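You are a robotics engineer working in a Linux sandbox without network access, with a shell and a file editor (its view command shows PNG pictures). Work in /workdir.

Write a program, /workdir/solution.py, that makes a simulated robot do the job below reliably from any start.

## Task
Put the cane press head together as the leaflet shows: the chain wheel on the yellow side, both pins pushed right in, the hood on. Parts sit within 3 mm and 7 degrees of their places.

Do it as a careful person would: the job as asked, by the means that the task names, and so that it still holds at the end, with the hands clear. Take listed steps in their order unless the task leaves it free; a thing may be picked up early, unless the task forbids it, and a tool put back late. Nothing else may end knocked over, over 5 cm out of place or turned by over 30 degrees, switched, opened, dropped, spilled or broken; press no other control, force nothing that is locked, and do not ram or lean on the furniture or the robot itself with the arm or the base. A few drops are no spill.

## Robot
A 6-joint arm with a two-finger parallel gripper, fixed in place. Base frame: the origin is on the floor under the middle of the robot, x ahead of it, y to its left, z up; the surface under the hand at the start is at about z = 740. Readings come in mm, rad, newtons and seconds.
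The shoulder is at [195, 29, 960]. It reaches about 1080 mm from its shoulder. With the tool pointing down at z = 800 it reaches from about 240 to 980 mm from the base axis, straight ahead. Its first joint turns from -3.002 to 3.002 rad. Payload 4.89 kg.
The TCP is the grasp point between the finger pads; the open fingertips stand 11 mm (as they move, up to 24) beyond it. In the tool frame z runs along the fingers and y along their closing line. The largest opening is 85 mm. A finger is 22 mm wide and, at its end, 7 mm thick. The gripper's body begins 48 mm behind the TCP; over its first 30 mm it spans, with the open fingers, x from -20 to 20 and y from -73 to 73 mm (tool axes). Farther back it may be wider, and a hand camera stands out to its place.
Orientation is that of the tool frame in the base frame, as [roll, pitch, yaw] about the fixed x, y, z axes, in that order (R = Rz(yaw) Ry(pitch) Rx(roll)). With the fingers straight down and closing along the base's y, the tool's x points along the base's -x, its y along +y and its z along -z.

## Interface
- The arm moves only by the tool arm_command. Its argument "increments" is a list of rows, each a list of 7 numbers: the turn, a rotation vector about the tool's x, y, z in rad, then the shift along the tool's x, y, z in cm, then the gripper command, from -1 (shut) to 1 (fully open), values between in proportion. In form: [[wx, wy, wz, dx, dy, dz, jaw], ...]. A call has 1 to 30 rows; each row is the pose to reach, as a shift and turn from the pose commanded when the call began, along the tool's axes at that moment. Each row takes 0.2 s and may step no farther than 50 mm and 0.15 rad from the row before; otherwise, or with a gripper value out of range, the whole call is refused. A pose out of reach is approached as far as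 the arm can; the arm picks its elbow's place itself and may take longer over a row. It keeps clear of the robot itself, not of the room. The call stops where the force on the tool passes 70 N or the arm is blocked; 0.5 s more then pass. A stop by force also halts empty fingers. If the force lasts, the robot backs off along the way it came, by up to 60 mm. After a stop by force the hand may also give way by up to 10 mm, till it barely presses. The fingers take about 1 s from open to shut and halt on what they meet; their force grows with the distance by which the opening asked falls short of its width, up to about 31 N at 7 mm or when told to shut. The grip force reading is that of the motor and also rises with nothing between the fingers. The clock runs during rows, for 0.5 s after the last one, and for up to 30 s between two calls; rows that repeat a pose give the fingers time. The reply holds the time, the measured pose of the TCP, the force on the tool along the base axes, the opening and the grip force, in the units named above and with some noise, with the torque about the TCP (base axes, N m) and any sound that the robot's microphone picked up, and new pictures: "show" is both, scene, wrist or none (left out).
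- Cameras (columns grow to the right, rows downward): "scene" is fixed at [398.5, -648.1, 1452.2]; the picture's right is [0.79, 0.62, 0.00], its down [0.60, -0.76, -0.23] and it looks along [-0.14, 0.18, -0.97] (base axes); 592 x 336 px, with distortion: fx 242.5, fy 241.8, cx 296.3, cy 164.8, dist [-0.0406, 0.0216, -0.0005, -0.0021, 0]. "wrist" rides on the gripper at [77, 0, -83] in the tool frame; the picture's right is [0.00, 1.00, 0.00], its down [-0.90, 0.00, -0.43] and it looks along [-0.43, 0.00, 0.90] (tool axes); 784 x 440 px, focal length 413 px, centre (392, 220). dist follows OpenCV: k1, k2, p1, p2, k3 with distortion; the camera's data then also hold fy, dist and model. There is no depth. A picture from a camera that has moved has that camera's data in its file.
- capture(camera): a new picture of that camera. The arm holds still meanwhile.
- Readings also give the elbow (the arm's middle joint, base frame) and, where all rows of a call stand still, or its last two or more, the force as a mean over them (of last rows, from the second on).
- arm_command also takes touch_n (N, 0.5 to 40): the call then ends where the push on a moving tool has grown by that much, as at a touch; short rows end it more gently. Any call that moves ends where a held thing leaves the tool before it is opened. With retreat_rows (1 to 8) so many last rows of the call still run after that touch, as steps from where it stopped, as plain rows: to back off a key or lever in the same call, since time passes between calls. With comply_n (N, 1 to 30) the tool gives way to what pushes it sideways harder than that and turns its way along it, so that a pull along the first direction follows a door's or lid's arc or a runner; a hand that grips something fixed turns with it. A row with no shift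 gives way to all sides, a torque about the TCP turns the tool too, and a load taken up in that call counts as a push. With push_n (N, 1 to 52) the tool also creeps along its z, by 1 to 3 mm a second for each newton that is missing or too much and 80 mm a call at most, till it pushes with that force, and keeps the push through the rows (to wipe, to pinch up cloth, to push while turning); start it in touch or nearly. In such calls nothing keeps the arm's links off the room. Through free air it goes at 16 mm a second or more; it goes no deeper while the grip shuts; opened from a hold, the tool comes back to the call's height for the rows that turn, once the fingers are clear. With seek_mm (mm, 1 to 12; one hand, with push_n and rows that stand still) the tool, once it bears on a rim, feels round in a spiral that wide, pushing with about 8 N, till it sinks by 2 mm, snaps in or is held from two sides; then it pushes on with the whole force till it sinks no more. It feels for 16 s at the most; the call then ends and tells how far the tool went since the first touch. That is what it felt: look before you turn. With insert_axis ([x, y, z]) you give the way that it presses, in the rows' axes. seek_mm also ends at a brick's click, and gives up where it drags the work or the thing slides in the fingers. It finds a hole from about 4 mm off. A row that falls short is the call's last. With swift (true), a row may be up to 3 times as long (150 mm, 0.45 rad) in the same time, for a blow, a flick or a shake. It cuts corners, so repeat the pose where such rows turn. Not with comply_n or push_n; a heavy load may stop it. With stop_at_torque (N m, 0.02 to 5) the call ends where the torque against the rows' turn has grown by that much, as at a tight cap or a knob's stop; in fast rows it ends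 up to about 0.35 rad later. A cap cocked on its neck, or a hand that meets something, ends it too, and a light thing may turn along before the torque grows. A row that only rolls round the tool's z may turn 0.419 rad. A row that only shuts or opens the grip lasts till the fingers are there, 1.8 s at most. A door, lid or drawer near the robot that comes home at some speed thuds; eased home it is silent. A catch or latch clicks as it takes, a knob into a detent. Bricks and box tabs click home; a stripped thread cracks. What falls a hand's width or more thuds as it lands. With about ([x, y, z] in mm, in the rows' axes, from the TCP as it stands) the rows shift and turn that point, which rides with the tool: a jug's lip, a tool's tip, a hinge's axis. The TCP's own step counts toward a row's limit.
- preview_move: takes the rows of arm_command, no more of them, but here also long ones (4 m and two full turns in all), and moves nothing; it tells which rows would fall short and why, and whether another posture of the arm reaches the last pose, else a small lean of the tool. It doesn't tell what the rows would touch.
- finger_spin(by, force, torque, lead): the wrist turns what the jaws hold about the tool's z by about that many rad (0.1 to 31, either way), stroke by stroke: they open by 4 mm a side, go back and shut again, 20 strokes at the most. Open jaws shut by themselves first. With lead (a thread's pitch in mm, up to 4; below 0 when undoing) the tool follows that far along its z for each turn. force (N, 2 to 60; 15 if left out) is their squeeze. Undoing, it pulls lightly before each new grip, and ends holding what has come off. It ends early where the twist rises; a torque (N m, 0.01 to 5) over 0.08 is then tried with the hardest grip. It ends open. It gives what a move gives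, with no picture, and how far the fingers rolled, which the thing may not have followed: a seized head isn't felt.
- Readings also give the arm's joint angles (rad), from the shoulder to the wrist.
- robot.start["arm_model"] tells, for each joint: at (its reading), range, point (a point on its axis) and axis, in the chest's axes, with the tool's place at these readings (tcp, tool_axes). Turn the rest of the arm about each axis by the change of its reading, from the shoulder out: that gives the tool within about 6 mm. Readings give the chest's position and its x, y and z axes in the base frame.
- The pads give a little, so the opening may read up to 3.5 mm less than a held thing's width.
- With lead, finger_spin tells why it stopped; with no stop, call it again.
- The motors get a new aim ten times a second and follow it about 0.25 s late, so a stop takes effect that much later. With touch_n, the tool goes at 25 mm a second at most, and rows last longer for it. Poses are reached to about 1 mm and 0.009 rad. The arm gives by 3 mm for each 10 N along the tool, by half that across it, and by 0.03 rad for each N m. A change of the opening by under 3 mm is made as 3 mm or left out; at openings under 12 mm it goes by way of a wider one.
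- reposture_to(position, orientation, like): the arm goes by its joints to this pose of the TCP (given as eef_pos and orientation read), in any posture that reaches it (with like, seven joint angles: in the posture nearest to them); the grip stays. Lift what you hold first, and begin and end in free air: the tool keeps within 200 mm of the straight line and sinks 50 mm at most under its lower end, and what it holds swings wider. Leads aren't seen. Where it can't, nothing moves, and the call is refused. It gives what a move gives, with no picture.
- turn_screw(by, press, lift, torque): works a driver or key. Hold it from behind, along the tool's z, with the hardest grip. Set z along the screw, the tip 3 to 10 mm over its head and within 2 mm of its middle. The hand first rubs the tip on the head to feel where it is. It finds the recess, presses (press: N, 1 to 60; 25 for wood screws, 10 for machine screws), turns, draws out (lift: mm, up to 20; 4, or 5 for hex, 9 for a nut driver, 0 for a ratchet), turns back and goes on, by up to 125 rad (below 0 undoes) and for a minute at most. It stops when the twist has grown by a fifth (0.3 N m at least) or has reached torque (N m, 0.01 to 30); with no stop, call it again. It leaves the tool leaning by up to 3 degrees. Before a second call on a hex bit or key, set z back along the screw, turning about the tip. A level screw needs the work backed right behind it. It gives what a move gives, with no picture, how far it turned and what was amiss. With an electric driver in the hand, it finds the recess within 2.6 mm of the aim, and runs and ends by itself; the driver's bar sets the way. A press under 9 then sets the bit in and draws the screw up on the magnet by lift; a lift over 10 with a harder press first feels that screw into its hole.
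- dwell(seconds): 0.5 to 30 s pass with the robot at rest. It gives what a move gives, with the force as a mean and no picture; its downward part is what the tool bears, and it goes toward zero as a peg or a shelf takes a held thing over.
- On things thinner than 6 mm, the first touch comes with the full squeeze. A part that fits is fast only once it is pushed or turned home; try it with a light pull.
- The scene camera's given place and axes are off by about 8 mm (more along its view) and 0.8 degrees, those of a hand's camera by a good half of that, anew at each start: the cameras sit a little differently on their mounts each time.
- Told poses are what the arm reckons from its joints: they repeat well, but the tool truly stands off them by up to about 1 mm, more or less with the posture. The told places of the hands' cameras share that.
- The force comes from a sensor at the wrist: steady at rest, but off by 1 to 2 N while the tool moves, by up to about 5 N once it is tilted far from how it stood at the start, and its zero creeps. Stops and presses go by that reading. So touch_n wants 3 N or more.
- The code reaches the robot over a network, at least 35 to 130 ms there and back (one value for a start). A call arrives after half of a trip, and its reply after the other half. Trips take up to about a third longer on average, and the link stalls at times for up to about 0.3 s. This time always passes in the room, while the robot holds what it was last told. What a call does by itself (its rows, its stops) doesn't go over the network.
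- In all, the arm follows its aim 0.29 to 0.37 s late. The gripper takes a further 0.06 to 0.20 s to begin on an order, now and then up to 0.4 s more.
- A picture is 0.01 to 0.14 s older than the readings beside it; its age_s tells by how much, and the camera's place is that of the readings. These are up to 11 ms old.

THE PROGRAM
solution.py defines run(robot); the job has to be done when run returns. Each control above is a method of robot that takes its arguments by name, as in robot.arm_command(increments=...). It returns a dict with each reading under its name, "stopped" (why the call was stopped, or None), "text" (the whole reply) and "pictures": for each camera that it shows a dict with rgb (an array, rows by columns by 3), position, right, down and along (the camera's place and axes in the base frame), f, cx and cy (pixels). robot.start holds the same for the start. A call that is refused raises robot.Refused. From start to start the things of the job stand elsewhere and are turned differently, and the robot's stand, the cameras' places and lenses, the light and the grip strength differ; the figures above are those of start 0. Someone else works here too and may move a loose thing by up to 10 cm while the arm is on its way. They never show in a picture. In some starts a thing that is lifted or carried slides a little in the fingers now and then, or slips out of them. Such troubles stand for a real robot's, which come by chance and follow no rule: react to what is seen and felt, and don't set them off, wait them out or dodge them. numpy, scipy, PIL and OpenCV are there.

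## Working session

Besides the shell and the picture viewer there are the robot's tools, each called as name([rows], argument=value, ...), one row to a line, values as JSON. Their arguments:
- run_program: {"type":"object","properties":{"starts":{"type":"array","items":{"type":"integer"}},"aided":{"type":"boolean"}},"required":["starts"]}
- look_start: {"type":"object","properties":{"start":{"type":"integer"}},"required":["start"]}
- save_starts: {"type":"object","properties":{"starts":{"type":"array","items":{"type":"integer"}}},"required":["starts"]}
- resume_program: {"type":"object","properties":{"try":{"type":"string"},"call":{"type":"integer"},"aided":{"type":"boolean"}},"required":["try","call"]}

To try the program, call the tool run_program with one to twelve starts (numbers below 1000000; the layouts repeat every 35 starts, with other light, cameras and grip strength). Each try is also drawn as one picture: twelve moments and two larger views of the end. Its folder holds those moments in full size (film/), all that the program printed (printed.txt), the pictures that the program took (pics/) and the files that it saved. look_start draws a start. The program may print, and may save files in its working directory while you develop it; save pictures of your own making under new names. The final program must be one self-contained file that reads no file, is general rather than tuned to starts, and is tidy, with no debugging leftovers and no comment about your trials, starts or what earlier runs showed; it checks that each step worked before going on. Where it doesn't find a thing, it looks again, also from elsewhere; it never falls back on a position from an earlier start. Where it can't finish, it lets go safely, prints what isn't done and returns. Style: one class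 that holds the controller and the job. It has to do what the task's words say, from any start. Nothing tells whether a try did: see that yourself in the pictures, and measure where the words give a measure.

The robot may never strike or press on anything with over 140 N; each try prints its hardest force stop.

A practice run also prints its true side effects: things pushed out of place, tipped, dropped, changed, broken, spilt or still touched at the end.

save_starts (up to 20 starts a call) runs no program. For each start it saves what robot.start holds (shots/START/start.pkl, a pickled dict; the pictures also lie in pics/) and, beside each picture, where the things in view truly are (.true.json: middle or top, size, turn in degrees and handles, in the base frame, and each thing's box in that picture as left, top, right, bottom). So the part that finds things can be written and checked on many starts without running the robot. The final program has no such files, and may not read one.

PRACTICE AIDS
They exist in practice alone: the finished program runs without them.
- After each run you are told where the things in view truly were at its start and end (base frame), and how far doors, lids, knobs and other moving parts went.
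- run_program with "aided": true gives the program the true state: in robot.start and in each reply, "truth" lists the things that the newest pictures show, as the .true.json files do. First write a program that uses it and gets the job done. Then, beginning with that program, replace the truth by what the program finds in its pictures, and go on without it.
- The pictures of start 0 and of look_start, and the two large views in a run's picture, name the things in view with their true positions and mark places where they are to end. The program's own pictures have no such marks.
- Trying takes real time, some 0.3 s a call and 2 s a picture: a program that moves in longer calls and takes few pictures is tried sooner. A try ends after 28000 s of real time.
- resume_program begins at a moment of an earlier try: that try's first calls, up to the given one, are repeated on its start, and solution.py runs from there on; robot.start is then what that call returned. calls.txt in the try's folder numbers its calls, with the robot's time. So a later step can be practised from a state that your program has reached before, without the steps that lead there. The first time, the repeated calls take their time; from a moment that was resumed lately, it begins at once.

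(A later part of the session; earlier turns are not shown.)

View /workdir/tmp/o.png

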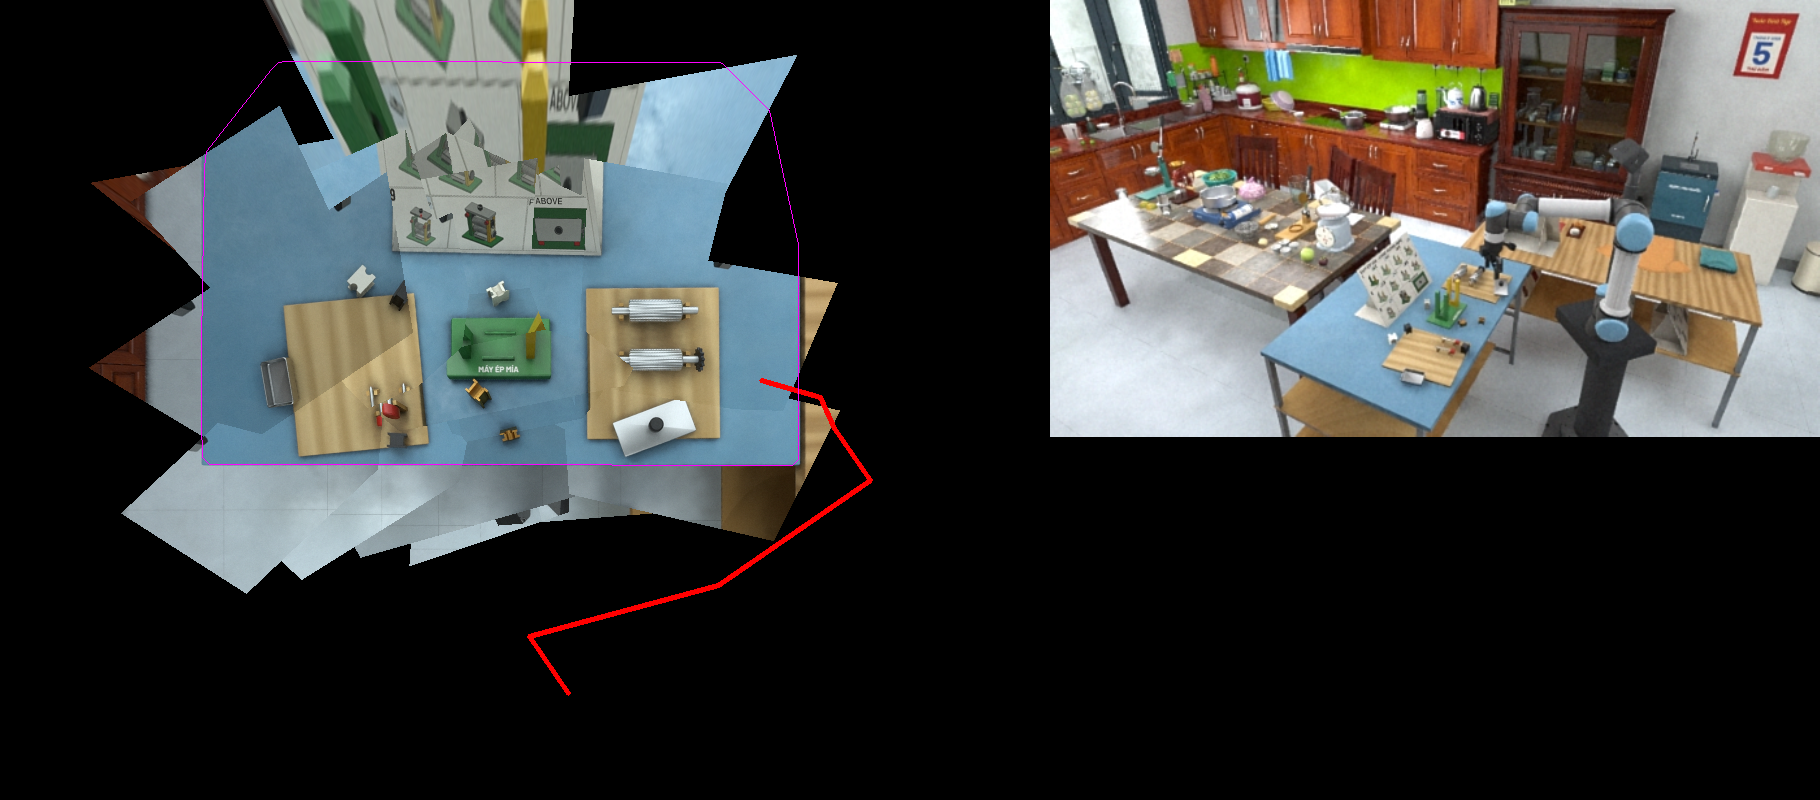

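```bash
cd /workdir; wc -l src/*.py; cat src/a_geometry.py src/b_models.py
```

```text
  208 src/a_geometry.py
  205 src/b_models.py
   84 src/c_pictures.py
  242 src/d_arm.py
  247 src/e_vision.py
  129 src/f_plan.py
  155 src/g_stock.py
  257 src/h_job.py
 1527 total
"""Assembles the cane press head in the leaflet's order.

Everything is measured with the hand camera: colour masks propose where a part lies, and the edges of
its model, fitted to several pictures, give its pose. Lengths are in mm; poses are 4 x 4 matrices.
"""
import itertools
from functools import lru_cache
from types import SimpleNamespace as Record

import cv2
import numpy as np
from scipy.spatial import ConvexHull, cKDTree
from scipy.spatial.transform import Rotation

X, Y, Z = np.eye(3)
DEGREES = np.r_[1, 1, 1, np.radians([1, 1, 1])]  # turns a twist in mm and degrees into mm and rad
FIXTURE_SIZE = 200.0  # things with a longer diagonal stand level on the table
TABLE_GUESS = 740.0
TABLE_TINT = (-0.29, 0.15)  # log red/green and log blue/green of the table in white light
LINK_RADIUS = 60.0
TRAVEL_ROOM = 20.0
WORK_ROOM = 2.0
BACK_OFF = 45.0  # how far the hand stands back from a grip, along the fingers
LIFT = 30.0  # how far a part is lifted straight up
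HOVER = 10.0  # how far from the mouth of its guides a part waits for the last look
RELEASE = 9.0  # how far the fingers open to let go
MOST_LEAN = 62.0
TOUCH = 6.0  # N
FAINT, DOUBTFUL, CONVINCING, BEYOND_DOUBT = 0.15, 0.25, 0.4, 0.5  # merits of a fit
STILL_THERE, FRAME_SUPPORT, STILL_HELD, WELL_SEEN, CLEARLY_SEEN = 0.22, 0.3, 0.42, 0.52, 0.7  # shares of a model's edges that are found
FRAME_VIEWS = (330, 0, 75), (310, 35, 0), (290, -15, 0), (330, 0, -75)  # range, slant, roll
SURVEY_PLACES = (270, 110), (270, -120), (-20, -140), (-220, -120), (-400, -120), (-400, 110), (-220, 110), (-20, 110)
SURVEY_SHIFTS = (0, 0, 0), (90, -50, 30), (-90, 50, -30)  # each new survey looks from elsewhere
SLIDES = ([(x, z, 0) for x, z in ((0, 0), (0, 3), (0, 6), (0, 9), (3, 0), (-3, 0), (3, 3), (-3, 3), (6, 0), (-6, 0))]
          + [(0, 0, tilt) for tilt in (10, -10, 20, -20, 35, -35)])  # across, along and round the pads
ASIDES = (0, 0), (0, 0), (0, 2), (0, -2), (2, 0), (-2, 0)
MOST_SETBACKS = 20


# ---------------------------------------------------------------------------------------------- poses

def unit(v):
    v = np.asarray(v, float)
    return v / np.maximum(np.linalg.norm(v, axis=-1, keepdims=True), 1e-12)


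def pose(place=(0, 0, 0), axes=None):
    T = np.eye(4)
    T[:3, 3] = place
    if axes is not None:
        T[:3, :3] = axes
    return T


def shift(x=0.0, y=0.0, z=0.0):
    return pose((x, y, z))


def twist(v):
    """The pose made of a shift and a rotation vector."""
    return pose(v[:3], cv2.Rodrigues(np.array(v[3:], float))[0])


def untwist(T):
    return np.r_[T[:3, 3], Rotation.from_matrix(T[:3, :3]).as_rotvec()]


def turn(axis, degrees):
    return twist(np.r_[0, 0, 0, np.radians(degrees) * np.asarray(axis, float)])


def inv(T):
    return pose(-T[:3, :3].T @ T[:3, 3], T[:3, :3].T)


def apply(T, points):
    return np.asarray(points, float) @ T[:3, :3].T + T[:3, 3]


def moved(T, by):
    return pose(by) @ T


def nudged(T, v):
    """The pose shifted, and turned about its own place, along the base's axes."""
    return pose(T[:3, 3] + v[:3], twist(v)[:3, :3] @ T[:3, :3])


def distinct(poses, kind, count, degrees):
    """The first so many poses that differ from each other in attitude."""
    kept, taken = [], np.zeros((1, 3, 3))
    for T in poses:
        if len(kept) < count and (taken * T[:3, :3]).sum((1, 2)).max() < 1 + 2 * np.cos(np.radians(degrees)):
            kept.append(T)
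            taken = np.concatenate([taken, (T @ kind.symmetry)[:, :3, :3]])
    return kept


def gap(A, B):
    """Distance and angle (degrees) between two poses."""
    cosine = (np.trace(A[:3, :3].T @ B[:3, :3]) - 1) / 2
    return np.linalg.norm(A[:3, 3] - B[:3, 3]), np.degrees(np.arccos(np.clip(cosine, -1, 1)))


def lean(T):
    """Angle (degrees) between the tool's z and straight down."""
    return np.degrees(np.arccos(np.clip(-T[..., 2, 2], -1, 1)))


def tool_pose(place, closing, approach):
    return pose(place, np.c_[np.cross(closing, approach), closing, approach])


# --------------------------------------------------------------------------------------------- solids

def box(x0, x1, y0, y1, z0, z1):
    return np.array(list(itertools.product((x0, x1), (y0, y1), (z0, z1))), float)


def lathe(profile, n=20):
    """Corners of a round body about x, from (x, radius) pairs."""
    a = (np.arange(n) + 0.5) * 2 * np.pi / n
    return np.vstack([np.c_[np.full(n, x), r * np.cos(a), r * np.sin(a)] for x, r in profile])


def plate(a, b, radius, z0, z1):
    """Corners of a level plate with half sides a and b and rounded corners."""
    t = np.linspace(0, np.pi / 2, 4)
    quarter = np.c_[a - radius * (1 - np.cos(t)), b - radius * (1 - np.sin(t))]
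    return np.vstack([np.c_[quarter * (i, j), np.full(len(t), z)] for i in (1, -1) for j in (1, -1) for z in (z0, z1)])


def mirrored(piece, *axes):
    pieces = [piece]
    for axis in axes:
        pieces += [p * (1 - 2 * axis) for p in pieces]
    return pieces


def solid(pieces, spacing=None):
    """A union of convex pieces; with a spacing, also sample points on the edges that can be seen."""
    hulls = [ConvexHull(p) for p in pieces]
    planes = [h.equations[np.unique(h.equations.round(4) + 0.0, axis=0, return_index=True)[1]] for h in hulls]
    corners = np.vstack(pieces)
    body = Record(pieces=pieces, hulls=hulls, corners=corners, low=corners.min(0), high=corners.max(0),
                  planes=np.vstack(planes), first=np.cumsum([0] + [len(p) for p in planes[:-1]]))
    if spacing:
        sample_edges(body, spacing)
    return body


def sample_edges(body, spacing):
    rows = []
    for hull in body.hulls:
        for face, others in enumerate(hull.neighbors):
            for k, other in enumerate(others):
                n1, n2 = hull.equations[face, :3], hull.equations[other, :3]
                if face < other and n1 @ n2 < 0.9999:
                    a, b = hull.points[np.delete(hull.simplices[face], k)]
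                    n = max(1, round(np.linalg.norm(b - a) / spacing))
                    rows += [(a + (b - a) * (i + 0.5) / n, (b - a) / n, n1, n2) for i in range(n)]
    point, step, n1, n2 = np.array(rows).transpose(1, 0, 2)
    # How much of a small ring round an edge lies in the body tells a crease from a flush joint.
    t = (np.arange(48)[:, None] + 0.3) * np.pi / 24
    ring = point[:, None] + 0.05 * (np.cos(t) * n1[:, None] + np.sin(t) * np.cross(unit(step), n1)[:, None])
    filled = (distance(body, ring.reshape(-1, 3)) < 1e-6).reshape(len(point), -1).mean(1)
    crease = np.abs(filled - 0.5) > 0.1
    keep = (filled < 0.9) & (crease | ((n1 * n2).sum(1) > 0.8))
    keep &= np.isin(np.arange(len(point)), np.unique(point.round(2), axis=0, return_index=True)[1])
    body.point, body.step, body.n1, body.n2, body.crease = (v[keep] for v in (point, step, n1, n2, crease))


def skin(body, spacing):
    """Points spread over the body's surface."""
    points = []
    for hull in body.hulls:
        for a, b, c in hull.points[hull.simplices]:
            n = int(max(np.linalg.norm([b - a, c - a, c - b], axis=1)) / spacing) + 1
            i, j = np.nonzero(np.add.outer(np.arange(n + 1), np.arange(n + 1)) <= n)
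            points.append(a + np.outer(i / n, b - a) + np.outer(j / n, c - a))
    points = np.vstack([body.corners] + points)
    points = points[np.unique((points / spacing).round(), axis=0, return_index=True)[1]]
    return points[distance(body, points) > -1]


def distance(body, points):
    """A lower bound of each point's distance from the body; negative inside."""
    return np.maximum.reduceat(body.planes[:, :3] @ points.T + body.planes[:, 3:], body.first).min(0)


def hides(body, points, eye, grow):
    """Whether the body, grown by so much, stands between each point and the eye."""
    height = body.planes[:, :3] @ points.T + body.planes[:, 3:] - grow
    rate = body.planes[:, :3] @ (eye - points).T
    entering = rate < -1e-9
    t = -height / np.where(entering, rate, np.maximum(rate, 1e-9))
    enter = np.maximum.reduceat(np.where(entering, t, 0), body.first)
    leave = np.minimum.reduceat(np.where(entering, 1, t), body.first)
    return (np.maximum(enter, 0) < np.minimum(leave, 1)).any(0)


def visible_edges(body, eye):
    """Indices of the edge samples that show from the eye."""
    ray = eye - body.point
    front1, front2 = (ray * body.n1).sum(1) > 0, (ray * body.n2).sum(1) > 0
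    index = np.flatnonzero((body.crease & front1) | (front1 != front2))
    return index[~hides(body, body.point[index], eye, -0.08)]


# --------------------------------------------------------------------------------------------- models
# The frame's origin is on the table under its middle, with x towards the yellow cheek and y away from
# the lettering. Parts have their origin in the middle, pins in their head; rollers and pins lie along x.

CHEEK, POST_FACE, POST_TOP, SLOT_FLOOR, HOLE_HEIGHT = 60.0, 30.0, 166.0, 38.0, 142.8
BOARD_TOP, BASE_TOP = 10.0, 12.0
LETTERING = box(-48, 48, -60, -38, 12, 12)
PIN_SHOULDER, PIN_TIP = 9.0, 77.0


def frame_pieces():
    post = np.vstack([box(52, 68, 13, POST_FACE, 12, POST_TOP - 4), box(56, 64, 17, 26, POST_TOP - 1, POST_TOP)])
    base = np.vstack([plate(99.6, 61.6, 3, 0, 11.4), box(-69, 69, -34, 34, 0, 12)])
    return ([base] + mirrored(post, X, Y) + mirrored(box(52, 68, -13, 13, 12, SLOT_FLOOR), X)
            + mirrored(box(-30, 30, 30, 33, 12, 15.5), Y))


def bearing_pieces(height, top_groove, bottom_groove):
    h, r = height / 2, 7.5
    arc = [(r * np.cos(a), r * np.sin(a)) for a in np.linspace(0, np.pi, 7)]
    strips = [np.array([(x, y, z) for x in (-12.8, 12.8) for y, depth in pair
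                        for z in (depth * bottom_groove - h, h - depth * top_groove)]) for pair in zip(arc, arc[1:])]
    return strips + mirrored(box(-12.8, 12.8, r, 12.2, -h, h), Y) + mirrored(box(8.8, 12.8, 12.2, 17, -h, h), X, Y)


def pan_pieces():
    def ring(inset, z):
        corners = plate(43.9 - inset, 27.9 - inset, 6 - inset, z, z)[np.arange(32) % 8 < 4]
        return corners[np.argsort(np.arctan2(corners[:, 1], corners[:, 0]))]

    floor = np.vstack([ring(3.2 * (1 - np.sin(a)), -6.8 - 3.2 * np.cos(a)) for a in np.linspace(0, np.pi / 2, 4)])
    wall = np.array([ring(inset, z) for inset in (0, 2) for z in (-6.8, 9.3)])
    return [floor] + [np.vstack([wall[:, k - 1], wall[:, k]]) for k in range(16)]


def roller_pieces(chain_wheel):
    pieces = [lathe([(-46, 18), (-44, 20), (44, 20), (46, 18)], 24), lathe([(-77, 7), (77, 7)], 16)]
    return pieces + [lathe([(77, 20), (81.5, 20)], 24)] * chain_wheel


def pin_pieces():
    return [lathe([(-9, 8), (-7, 10), (PIN_SHOULDER - 1, 10), (PIN_SHOULDER, 9)]),
            lathe([(PIN_SHOULDER, 3), (PIN_TIP - 5, 3), (PIN_TIP, 0.6)], 12)]


def hood_pieces():
    knob = [lathe([(-1.5, 9.5), (2, 13), (16, 13), (19, 10)]), lathe([(-7.5, 6), (-1.5, 6)], 12)]
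    return [plate(72.5, 34.5, 2.5, -19, -7.5)] + [apply(turn(Y, -90), p) for p in knob]


def leaflet_pieces():
    return [np.vstack([box(-210, 210, -96, 96, 0, 0), box(-210, 210, 56, 58, 265, 265)])]


def fingertip(opening):
    """How far the fingertips stand beyond the TCP: the fingers swing on links."""
    return np.sqrt(56.6 ** 2 - (opening / 2 - 5.4) ** 2) - 31.8


@lru_cache(maxsize=None)
def hand(opening):
    """The gripper and its cameras in the tool frame, with points on them for collision checks."""
    h, tip = opening / 2, fingertip(opening)
    finger = [box(-11, 11, h, h + 7.5, tip - 38, tip), box(-8, 8, h + 7, h + 13.5, tip - 40, tip - 5),
              np.vstack([box(-19.5, 19.5, h + 1, h + 14, tip - 50, tip - 39), box(-19.5, 19.5, 7, 19, -85, -75)]),
              np.vstack([box(-19.5, 19.5, h + 7, h + 30, tip - 54, tip - 41), box(-19.5, 19.5, 40, 62 + h / 5, -95, -72)])]
    palm = np.vstack([box(-19, 19, -21, 21, -50, -48), box(-19, 19, -43, 43, -100, -72)])
    base = apply(turn(Y, 90), lathe([(96, 38), (200, 40)], 12))
    camera = apply(shift(83, 0, -104) @ turn(Y, -25.5), box(-14, 14, -14, 14, -14, 14))
    stalk = np.vstack([box(36, 38, -6, 6, -134, -120), box(70, 72, -6, 6, -118, -104)])
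    gripper = [p for piece in finger for p in mirrored(piece, Y)] + [palm]
    body = solid(gripper)
    body.skin = skin(solid(gripper + [base, camera, stalk, box(-57, -30, -21, 21, -130, -84)]), 6.0)
    return body


def grips(tip, closing, down, width, leans=(0,), cost=0.0, sides=(1, -1)):
    """Grips with the fingertips' middle at a point of the part, leaning about the closing line."""
    approaches = [apply(turn(closing, angle), down) for angle in leans]
    return [Record(pose=tool_pose(tip - approach * fingertip(width), closing * side, approach), width=width, cost=cost)
            for approach in approaches for side in sides]


def bearing_grips(height):
    half, found = np.array([12.8, 17, height / 2]), []
    for end, (overlap, cost) in itertools.product((Z, -Z), ((12, 0), (8.5, 0.5))):
        found += grips(end * (half[2] - overlap), X, -end, 25.6, (0, 8, -8, 16, -16, 25, -25, 35, -35), cost)
    for (closing, cost), angle, less in itertools.product(((X, 1), (Y, 1), (Z, 2)), np.arange(0, 360, 7.5), (0, 5)):
        approach = apply(turn(closing, angle), np.roll(closing, 1))
        spare = half - 3.5 - 11 * np.abs(np.cross(closing, approach))
        depth = min(4, *(spare[k] / abs(approach[k]) for k in range(3) if abs(approach[k]) > 0.3)) - less
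        found += grips(approach * depth, closing, approach, 2 * half @ closing, cost=cost + max(0, 1 - depth) / 4)
    return found


def pan_grips():
    leans, found = (0, 10, -10, 20, -20, 30, -30, 40, -40), []
    for x, (z, cost) in itertools.product((0, 8, -8, 11, -11, 25, -25), ((-2, 0), (2, 0.6))):
        found += grips(np.array([x, 0, z]), Y, -Z, 56, leans if abs(x) in (0, 25) else (0, 4, -4), cost + abs(x) / 50)
    for wall in (43.2 * X, -43.2 * X, 27.2 * Y, -27.2 * Y):
        found += grips(wall + Z, unit(wall), -Z, 1.7, leans, 3)
    return found


def roller_grips():
    found = []
    for spin, (depth, cost) in itertools.product(range(-40, 41, 10), ((12, 0), (8, 0.5), (5, 1.2))):
        across, down = apply(turn(X, spin), [Y, -Z])
        for x in (9, -9, 11, -11):
            found += grips(x * X + depth * down, across, down, 40, cost=cost + abs(x) / 30, sides=[-np.sign(x)])
        found += grips(depth * down, across, down, 40, cost=cost)
        for x in (0, 22, -22) if depth == 5 else ():
            found += grips(x * X + depth * down, across, down, 40, (10, -10, 20, -20, 30, -30, 45, -45), cost + abs(x) / 15)
    return found


def pin_grips():
    found = []
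    for spin, (depth, cost) in itertools.product((0, 15, -15, 30, -30), ((9, 0), (5.5, 0.6))):
        across, down = apply(turn(X, spin), [Y, -Z])
        for angle in (0, -12, -24, -36, 15):
            approach = apply(turn(across, angle), down)
            tip = approach * depth + X * (PIN_SHOULDER - 2.5 - 11 * np.cos(np.radians(angle)) - depth * max(0, approach[0]))
            found += grips(tip, across, approach, 20, cost=cost + (angle > 0), sides=(1,))
    return found


def hood_grips():
    return [grip for yaw, angle in itertools.product(range(0, 180, 30), (0, 12, -12, 24, -24, 36, -36))
            for grip in grips(Z * (11 * np.sin(np.radians(abs(angle))) - 2), apply(turn(Z, yaw), X), -Z, 26, (angle,),
                              np.sin(np.radians(yaw)) / 2)]


def make_kind(name, pieces, patches, spacing, symmetry=(), **traits):
    """A kind of thing.

    patches: convex pieces and their colours; symmetry: turns that leave it the same; rests and tilts: how it
    may lie; offsets: how far it may be from the ground under its blob; spins: whether it is round about x;
    slide: how far it may run down its guides when let go; deck: the height at which parts may lie on it;
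    foil: the colours that stand out against it, each with the pieces of it where they don't; snug: how near its
    seat it should come to lie.
    """
    body = solid(pieces, spacing)
    kind = Record(name=name, body=body, patches=patches, symmetry=np.array([np.eye(4), *symmetry]), grips=[],
                  skin=skin(body, max(4.0, spacing)), size=float(np.linalg.norm(body.high - body.low)),
                  rests=[np.eye(4)], tilts=[np.eye(4)], offsets=[0 * Z], spins=False, slide=0, stand=None, deck=0, foil={}, snug=2.3)
    vars(kind).update(traits)
    return kind


def tilts(degrees):
    return [np.eye(4)] + [turn(axis, degrees) for axis in (X, -X, Y, -Y)]


def bearing_kind(name, colour, height, top_groove, bottom_groove):
    symmetry = [turn(Z, 180)] + [turn(X, 180), turn(Y, 180)] * (top_groove == bottom_groove)
    patch = box(-12.3, 12.3, -16, 16, 0.5 - height / 2, height / 2 - 0.5)
    return make_kind(name, bearing_pieces(height, top_groove, bottom_groove), [(colour, patch)], 2.5, symmetry,
                     rests=[np.eye(4), turn(X, 90), turn(Y, 90), turn(X, 180)], tilts=tilts(22),
                     grips=bearing_grips(height), slide=60)


def make_kinds():
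    half = [turn(Z, 180)]
    frame, drive, pin, hood, leaflet = frame_pieces(), roller_pieces(True), pin_pieces(), hood_pieces(), leaflet_pieces()
    rim = mirrored(box(70, 99, -61, 61, 0, 11.4), X) + mirrored(box(-70, 70, 34, 61, 0, 11.4), Y)
    paint = [("green", piece) for piece in rim] + [("yellow" if post[0, 0] > 0 else "green", post) for post in frame[1:5]]
    board = box(-130, 130, -150, 150, 0, BOARD_TOP)
    steel = [("pale", piece) for piece in drive[:2]]
    roller_stand = make_kind("stand", mirrored(box(52, 68, -16, 16, -28, 0), X), [], 8)
    pin_stand = make_kind("stand", [box(11.5, 21, -10, 10, -19, 1), box(61, 72, -10, 10, -19, 1)], [], 8)
    roller = dict(offsets=[0 * Z, 8 * Z], spins=True, grips=roller_grips(), stand=roller_stand)
    foil = dict(pale=[LETTERING], dark=[LETTERING], red=[], bronze=[post for colour, post in paint if colour == "yellow"])
    kinds = [make_kind("frame", frame, paint, 5, deck=BASE_TOP, foil=foil, offsets=np.mgrid[-45:46:45, -45:46:45, 0:1].reshape(3, -1).T),
             make_kind("leaflet", leaflet, [("paper", leaflet[0])], 14),
             make_kind("board", [board], [("wood", board)], 12, half, deck=BOARD_TOP),
             make_kind("hood", hood, [("pale", plate(72.5, 34.5, 2.5, -8, -7.5)), ("dark", hood[1])], 4, half,
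                       tilts=tilts(10), grips=hood_grips()),
             make_kind("drive roller", drive, steel + [("dark", drive[2])], 4, **roller),
             make_kind("plain roller", drive[:2], steel, 4, half, **roller),
             make_kind("pan", pan_pieces(), [("pale", plate(44, 28, 5, 9, 10))], 4, half, tilts=tilts(11), grips=pan_grips(),
                       deck=-7, foil=dict(bronze=[]), snug=1.6),
             make_kind("pin", pin, [("red", pin[0]), ("pale", pin[1])], 3, tilts=[np.eye(4), turn(Y, 6)], offsets=[0 * Z, 9 * Z],
                       spins=True, grips=pin_grips(), stand=pin_stand),
             bearing_kind("nylon bearing", "pale", 42, 1, 1),
             bearing_kind("cap bearing", "dark", 36, 0, 1),
             bearing_kind("bronze bearing", "bronze", 22, 1, 0)]
    return {kind.name: kind for kind in kinds}


def leaflet_steps():
    """The parts in the leaflet's order, each with its seat in the frame and the way in which it goes in."""
    def step(name, seat, way=-Z):
        return Record(name=name, seat=seat, way=way, part=None, done=False)

    def one(name, height):
        return [step(name, shift(z=height))]

    def pair(name, height):
        return [step(name, shift(x, 0, height)) for x in (CHEEK, -CHEEK)]

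    pins = [step("pin", shift(x, -POST_FACE - PIN_SHOULDER, HOLE_HEIGHT) @ turn(Z, 90), Y) for x in (CHEEK, -CHEEK)]
    return (one("pan", 23) + pair("bronze bearing", 49) + one("drive roller", 59.5) + pair("nylon bearing", 81)
            + one("plain roller", 101.5) + pair("cap bearing", 120) + pins + one("hood", 177))
```

```bash
cd /workdir; cat src/c_pictures.py src/d_arm.py
```

```text
# ------------------------------------------------------------------------------------------- pictures

def told_camera(picture):
    axes = np.c_[picture["right"], picture["down"], picture["along"]]
    return pose(picture["position"], Rotation.from_matrix(axes).as_matrix())


def pixels(view, points):
    return view.centre + view.f * points[..., :2] / np.maximum(points[..., 2:], 1.0)


def sample(image, uv):
    return cv2.remap(image, uv.astype(np.float32), None, cv2.INTER_LINEAR)


def outline(view, points):
    """The picture's polygon for a convex piece given in camera axes, in sixteenths of a pixel."""
    front = points[:, 2] > 10
    if not front.all():
        a, b = points[front][:, None], points[~front][None]
        points = np.vstack([points[front], (a + (b - a) * (a[..., 2:] - 10) / (a[..., 2:] - b[..., 2:])).reshape(-1, 3)])
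    return cv2.convexHull((16 * pixels(view, points)).astype(np.int32)) if len(points) else np.full((1, 1, 2), -99)


def draw(view, pieces, M, margin=0):
    """The mask of convex pieces that stand at M in camera axes."""
    mask = np.zeros(view.rgb.shape[:2], np.uint8)
    for piece in pieces:
        cv2.fillConvexPoly(mask, outline(view, apply(M, piece)).astype(np.int32), 1, shift=4)
    return cv2.dilate(mask, np.ones((2 * margin + 1,) * 2, np.uint8)) > 0


def sum_inside(image, polygon):
    low = np.maximum(polygon.min((0, 1)) // 16, 0)
    high = np.maximum(polygon.max((0, 1)) // 16 + 2, 0)
    crop = image[low[1]:high[1], low[0]:high[0]]
    if not crop.size:
        return 0.0
    mask = cv2.fillConvexPoly(np.zeros(crop.shape, np.uint8), (polygon - 16 * low).astype(np.int32), 1, shift=4)
    return cv2.mean(crop, mask)[0] * cv2.countNonZero(mask)


def colour_masks(rgb, table_tint):
    """How well each pixel matches each colour, from -1 to 1. The table serves as the colour reference."""
    log = np.log(cv2.GaussianBlur(rgb, (0, 0), 0.8) + 4)
    u = log[..., 0] - log[..., 1] - table_tint[0] + TABLE_TINT[0]
    v = log[..., 2] - log[..., 1] - table_tint[1] + TABLE_TINT[1]
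    on_table = np.hypot(u - TABLE_TINT[0], v - TABLE_TINT[1]) < 0.1
    light = log[..., 1] - (np.percentile(log[..., 1][on_table], 60) if on_table.mean() > 0.02 else 5.0)

    def every(*margins):
        return np.clip(np.minimum.reduce(margins), -1, 1).astype(np.float32)

    grey = every((u + 0.15) / 0.04, (0.12 - u) / 0.04, (v + 0.19 - 0.1 * np.clip(light, -0.4, 0.3)) / 0.04, (0.12 - v) / 0.04)
    olive = every((u + 0.2) / 0.05, (0.08 - u) / 0.04, (0.08 - v) / 0.05, (-0.5 - light) / 0.1)
    glare = np.minimum(every((rgb[..., 0] - 232) / 8, (-0.1 - v) / 0.04), 0)
    masks = dict(
        table=every((-0.16 - u) / 0.04, (v - 0.05) / 0.04),
        wood=every(u / 0.03, (0.42 - u) / 0.06, (-0.16 - v) / 0.04, (v + 0.75) / 0.1),
        green=every((-0.13 - u) / 0.06, (-0.1 - v) / 0.06),
        yellow=every(u / 0.06, (0.38 - u) / 0.06, (-0.65 - v) / 0.12),
        red=every((u - 0.42) / 0.1, (v + 0.55) / 0.1),
        paper=grey,
        pale=np.minimum(grey, np.clip((light + 0.55) / 0.15, -0.3, 1)),
        dark=np.maximum(every(grey, (-0.3 - light) / 0.12), every((-1.0 - light) / 0.2, (v + 0.5) / 0.1)),
        bronze=np.maximum.reduce([every((u - 0.1) / 0.05, (-0.47 + 0.1 * np.clip(light, -0.6, 0.4) - v) / 0.07),
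                                  np.minimum(olive, 0.2), glare]))
    return {colour: cv2.medianBlur(mask.astype(np.float32), 5) for colour, mask in masks.items()}


def find_edges(view, uv, normal, reach):
    """Offset along each normal to the best edge within reach (pixels), and how clear that edge is (0 to 1)."""
    s = np.arange(-reach - 1, reach + 1.01, 0.5)
    line = uv[:, None] + normal[:, None] * s[:, None]
    along = normal[:, None, ::-1] * (1, -1)
    profile = sum(sample(view.smooth, line + k * along) for k in (-1.2, 0, 1.2)) / 3
    slope = np.linalg.norm(profile[:, 2:] - profile[:, :-2], axis=2)
    before, here, after = slope[:, :-2], slope[:, 1:-1], slope[:, 2:]
    clear = np.clip((here - 1.2) / (0.07 * profile[:, 2:-2].mean(2) + 2), 0, 4) * ((here >= before) & (here >= after))
    k = np.arange(len(uv)), (np.sqrt(clear) * np.exp(-(s[2:-2] / reach) ** 2)).argmax(1)
    fraction = (before[k] - after[k]) / np.minimum(before[k] - 2 * here[k] + after[k], -1e-6)
    return s[2:-2][k[1]] + 0.25 * np.clip(fraction, -1, 1), np.minimum(clear[k], 1)

class CanePress:
    """The robot's controller, its picture of the table, and the job."""

    def __init__(self, robot):
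        self.robot = robot
        self.reply = robot.start
        self.aim = self.measured()
        self.opening = 85.0
        self.arm = self.read_arm(robot.start)
        self.mount = inv(self.aim) @ told_camera(robot.start["pictures"]["wrist"])
        self.mount_error = np.eye(4)
        self.calibrated = False
        self.table_z = TABLE_GUESS
        self.table_tint = TABLE_TINT
        self.table_edge = None
        self.kinds = make_kinds()
        self.frame = None
        self.things = []
        self.held = None
        self.way_out = None
        self.steps = leaflet_steps()
        self.variations = itertools.cycle(SURVEY_SHIFTS)
        self.variation = SURVEY_SHIFTS[0]

    # ------------------------------------------------------------------------------------ kinematics

    @staticmethod
    def read_arm(start):
        model = start["arm_model"]
        chest = pose(start["chest position"], np.transpose(start["chest axes"]))
        used = np.flatnonzero(np.linalg.norm(model["axis"], axis=1) > 0.5)
        tool = pose(model["tcp"], Rotation.from_matrix(np.transpose(model["tool_axes"])).as_matrix())
        return Record(at=np.array(model["at"])[used], range=np.array(model["range"])[used], tool=chest @ tool,
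                      point=apply(chest, model["point"])[used], axis=unit(model["axis"] @ chest[:3, :3].T)[used])

    def forward(self, q):
        """Tool poses, joint places and joint axes for rows of joint angles."""
        T = np.tile(np.eye(4), (len(q), 1, 1))
        points, axes = np.zeros((2, len(q), 6, 3))
        for j, (point, axis) in enumerate(zip(self.arm.point, self.arm.axis)):
            points[:, j], axes[:, j] = T[:, :3, :3] @ point + T[:, :3, 3], T[:, :3, :3] @ axis
            joint = np.tile(np.eye(4), (len(q), 1, 1))
            joint[:, :3, :3] = Rotation.from_rotvec(np.outer(q[:, j] - self.arm.at[j], axis)).as_matrix()
            joint[:, :3, 3] = point - joint[:, :3, :3] @ point
            T = T @ joint
        return T @ self.arm.tool, points, axes

    def joints(self, poses):
        """Joint angles for tool poses, elbow up, and whether each pose is reached with room to spare."""
        poses = np.reshape(poses, (-1, 4, 4))
        out = poses[:, :2, 3] - self.arm.point[0, :2]
        bearing = np.arctan2(out[:, 1], out[:, 0]) - 0.17
        q = np.tile([0.0, 0.4, 1.5, 1.9, np.pi / 2, 0.0], (len(poses), 1))
        q[:, 0], q[:, 5] = bearing, bearing - np.arctan2(-poses[:, 1, 0], -poses[:, 0, 0])
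        for _ in range(14):
            T, points, axes = self.forward(q)
            twist_left = Rotation.from_matrix(poses[:, :3, :3] @ T[:, :3, :3].transpose(0, 2, 1)).as_rotvec()
            error = np.hstack([(poses[:, :3, 3] - T[:, :3, 3]) / 400, twist_left])
            if np.abs(error).max() < 1e-5:
                break
            J = np.concatenate([np.cross(axes, T[:, None, :3, 3] - points) / 400, axes], axis=2)
            step = np.linalg.solve(J @ J.transpose(0, 2, 1) + 1e-4 * np.eye(6), J @ error[..., None])[..., 0]
            q += step / np.maximum(1, np.abs(step).max(1, keepdims=True) / 0.5)
            q[:, 2] = np.maximum(q[:, 2], 0.1)
        q[:, 5] = (q[:, 5] + np.pi) % (2 * np.pi) - np.pi
        inside = ((q > self.arm.range[:, 0] + 0.15) & (q < self.arm.range[:, 1] - 0.15)).all(1)
        return q, inside & (np.abs(error).max(1) < 2e-3) & (q[:, 2] > 0.2) & (np.sin(q[:, 4]) > 0.35)

    def outward(self, place):
        """The level direction from the robot to a place."""
        return unit((place - self.arm.point[0]) * (1, 1, 0))

    # ------------------------------------------------------------------------------------- clearance

    def clearance(self, points, ignore=None, reach=30.0):
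        """The least distance, up to reach, from the points to the table and the things on it."""
        least = min(reach, points[:, 2].min() - self.table_z)
        bounds = box(*np.c_[points.min(0), points.max(0)].ravel())
        for thing in self.things:
            if thing is self.held or thing is ignore:
                continue
            to_thing, low, high = inv(thing.pose), thing.kind.body.low - least, thing.kind.body.high + least
            corners = apply(to_thing, bounds)
            if (corners.max(0) > low).all() and (corners.min(0) < high).all():
                local = apply(to_thing, points)
                near = ((local > low) & (local < high)).all(1)
                if near.any():
                    least = min(least, distance(thing.kind.body, local[near]).min())
            if least < 0:
                break
        return least

    def hand_room(self, T, opening, ignore=None):
        """Clearance of the hand at a pose. Small things are also tried against the fingers, point by point."""
        body = hand(round(opening))
        least = self.clearance(apply(T, body.skin), ignore, 12.0)
        for thing in self.others(ignore):
            if 0 < least and thing is not self.held and gap(thing.pose, T)[0] < 70 + thing.kind.size / 2 < 170:
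                least = min(least, distance(body, apply(inv(T) @ thing.pose, thing.kind.skin)).min())
        return least

    def arm_room(self, q):
        """Clearance of the forearm and the wrist, taken as a chain of balls."""
        _, points, axes = self.forward(np.reshape(q, (-1, 6)))
        points[:, 5] += axes[:, 5] * ((points[:, 4] - points[:, 5]) * axes[:, 5]).sum(1, keepdims=True)
        balls = np.linspace(points[:, 2:5], points[:, 3:6], 8).reshape(-1, 3)
        return self.clearance(balls, reach=LINK_RADIUS + 30) - LINK_RADIUS

    def room(self, T):
        """Clearance of the hand as it is now, with what it holds, at a pose."""
        points = hand(round(self.width())).skin
        if self.held:
            points = np.vstack([points, apply(self.held.in_hand, self.held.kind.skin)])
        return self.clearance(apply(T, points))

    # ---------------------------------------------------------------------------------------- motion

    def measured(self):
        return pose(self.reply["eef_pos"], Rotation.from_euler("xyz", self.reply["orientation"]).as_matrix())

    def width(self):
        return self.reply["opening"] if self.held else self.opening

    def follow(self, poses, **options):
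        """Runs through the poses, a row each. Returns False if the arm was stopped on the way."""
        while poses:
            rows = [untwist(inv(self.aim) @ poses[0])]
            if np.linalg.norm(rows[0][:3]) > 49 or np.linalg.norm(rows[0][3:]) > 0.148:
                poses = [self.aim @ twist(rows[0] / 2)] + poses
                continue
            for T in poses[1:30]:
                row = untwist(inv(self.aim) @ T)
                if np.linalg.norm(row[3:] - rows[-1][3:]) > 0.149:
                    break
                rows.append(row)
            jaw = self.opening / 42.5 - 1
            increments = [[float(v) for v in (*row[3:], *row[:3] / 10, jaw)] for row in rows]
            self.reply = self.robot.arm_command(increments=increments, **options)
            wanted, poses = poses[len(rows) - 1], poses[len(rows):]
            miss = untwist(inv(wanted) @ self.measured())
            arrived = not self.reply["stopped"] and np.linalg.norm(miss[:3]) < 8
            trust = 0 if options else 0.4 if np.linalg.norm(miss[:3]) < 1.3 else 0.9
            self.aim = wanted @ twist(miss * trust) if arrived else self.measured()
            if self.held and self.opening == 0:
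                self.mind_grip()
            if not arrived:
                return False
        return True

    def mind_grip(self):
        """Keeps the held part's pose up to date, and notices when it has left the fingers."""
        self.held.pose = self.measured() @ self.held.in_hand
        if self.reply["opening"] < self.held.grip.width - 6 or (self.reply["stopped"] and self.reply["opening"] < 1):
            thing, self.held = self.held, None
            self.forget(thing)
            raise RuntimeError(f"the {thing.kind.name} slipped out of the fingers")

    def forget(self, thing):
        self.things = [other for other in self.things if other is not thing]

    def line(self, T, step=30.0, **options):
        """A straight move."""
        v = untwist(inv(self.aim) @ T)
        n = int(max(np.linalg.norm(v[:3]) / step, np.linalg.norm(v[3:]) / 0.1)) + 1
        return self.follow([self.aim @ twist(v * i / n) for i in range(1, n + 1)], **options)

    def creep(self, T, touch, slow_start=0.0, slow_end=0.0):
        """A straight move that ends at a touch, slowest over its first and last stretches (mm)."""
        v = untwist(inv(self.aim) @ T)
        length, done, poses = max(np.linalg.norm(v[:3]), 0.1), 0.0, []
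        while done < length:
            slow = done < slow_start or done > length - slow_end - 0.01
            done = min(length, done + 1.4 if slow else min(done + 12, length - slow_end))
            poses.append(self.aim @ twist(v * done / length))
        return self.follow(poses, touch_n=touch)

    def set_fingers(self, opening):
        self.opening = min(opening, 85.0)
        self.follow([self.aim])

    def leg(self, q0, q1):
        """Rows from one posture to another, starting and ending gently."""
        poses = self.forward(np.linspace(q0, q1, 41))[0]
        steps = np.array([gap(a, b) for a, b in zip(poses, poses[1:])])
        effort = np.r_[0, np.cumsum((steps / (47, 7.9)).max(1) + 1e-9)]
        n = int(effort[-1] + 1.1) + 1
        pace = np.cumsum(np.minimum(1, 0.45 * np.minimum(np.arange(n) + 1, n - np.arange(n))))
        share = np.interp(pace / pace[-1] * effort[-1], effort, np.linspace(0, 1, 41))
        return q0 + np.outer(share, q1 - q0)

    def raised(self, T, height):
        """The pose lifted to at least this height over the table, and drawn in as far as the arm needs."""
        T = moved(T, Z * max(0, self.table_z + height - T[2, 3]))
        options = [moved(T, -self.outward(T[:3, 3]) * d) for d in range(0, 300, 15)]
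        return options[self.joints(options)[1].argmax()]

    def travel(self, T):
        """Goes to a pose by the lowest way that keeps clear of everything."""
        ends = self.room(self.aim), self.room(T)
        best = None
        for height in (0, 130, 190, 250, 300, 350, 420):
            way = [self.aim] + [self.raised(S, height) for S in (self.aim, T) if S[2, 3] < self.table_z + height - 5] + [T]
            stops = self.joints(way)[0]
            q = np.vstack([self.leg(a, b) for a, b in zip(stops, stops[1:])])
            fine = np.vstack([(np.vstack([stops[:1], q[:-1]]) + q) / 2, q[:-1]])
            spare = self.arm_room(fine) - 10
            for S in self.forward(fine)[0]:
                wanted = min(TRAVEL_ROOM, *(end - 2 + 0.15 * gap(S, E)[0] for end, E in zip(ends, (self.aim, T))))
                spare = min(spare, self.room(S) - wanted)
                if best and spare < best[0]:
                    break
            if best is None or spare > best[0]:
                best = spare, q
            if spare >= 0:
                break
        if best[0] < -10:
            raise RuntimeError("no clear way for the arm")
        if not self.follow(list(self.forward(best[1])[0][:-1]) + [T, T]):
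            raise RuntimeError("the arm was stopped on its way")

    def viewpoint(self, target, range_, slant=0.0, roll=0.0, thing=None):
        """A tool pose from which the camera looks at the target, as near as can be to the range and slant asked for."""
        out = self.outward(target)
        side = np.cross(Z, out)
        options, best = [], (np.inf, None)
        for extra, further, bank in itertools.product(range(0, 45, 7), (0, 60, 120), (0, 20, -20)):
            T = turn(out, bank) @ turn(side, -slant - extra) @ tool_pose((0, 0, 0), side, -Z) @ turn(Z, roll)
            camera = T @ self.mount
            T = moved(T, target - camera[:3, 2] * (range_ + further) - camera[:3, 3])
            options.append((extra / 7 + further / 80 + abs(bank) / 8, T))
        options.sort(key=lambda option: option[0])
        for (cost, T), q, reached in zip(options, *self.joints([T for _, T in options])):
            if reached and cost < best[0] and self.room(T) > TRAVEL_ROOM and self.arm_room(q) > TRAVEL_ROOM:
                cost += 10 * self.hidden_share(thing, (T @ self.mount)[:3, 3]) if thing else 0
                best = min(best, (cost, T), key=lambda option: option[0])
        return best[1]

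    def hidden_share(self, thing, eye):
        points = apply(thing.pose, thing.kind.skin[::7])
        return np.mean(np.any([hides(other.kind.body, apply(inv(other.pose), points), apply(inv(other.pose), eye), 0)
                               for other in self.others(thing) if other.kind.name != "stand"], axis=0))
```

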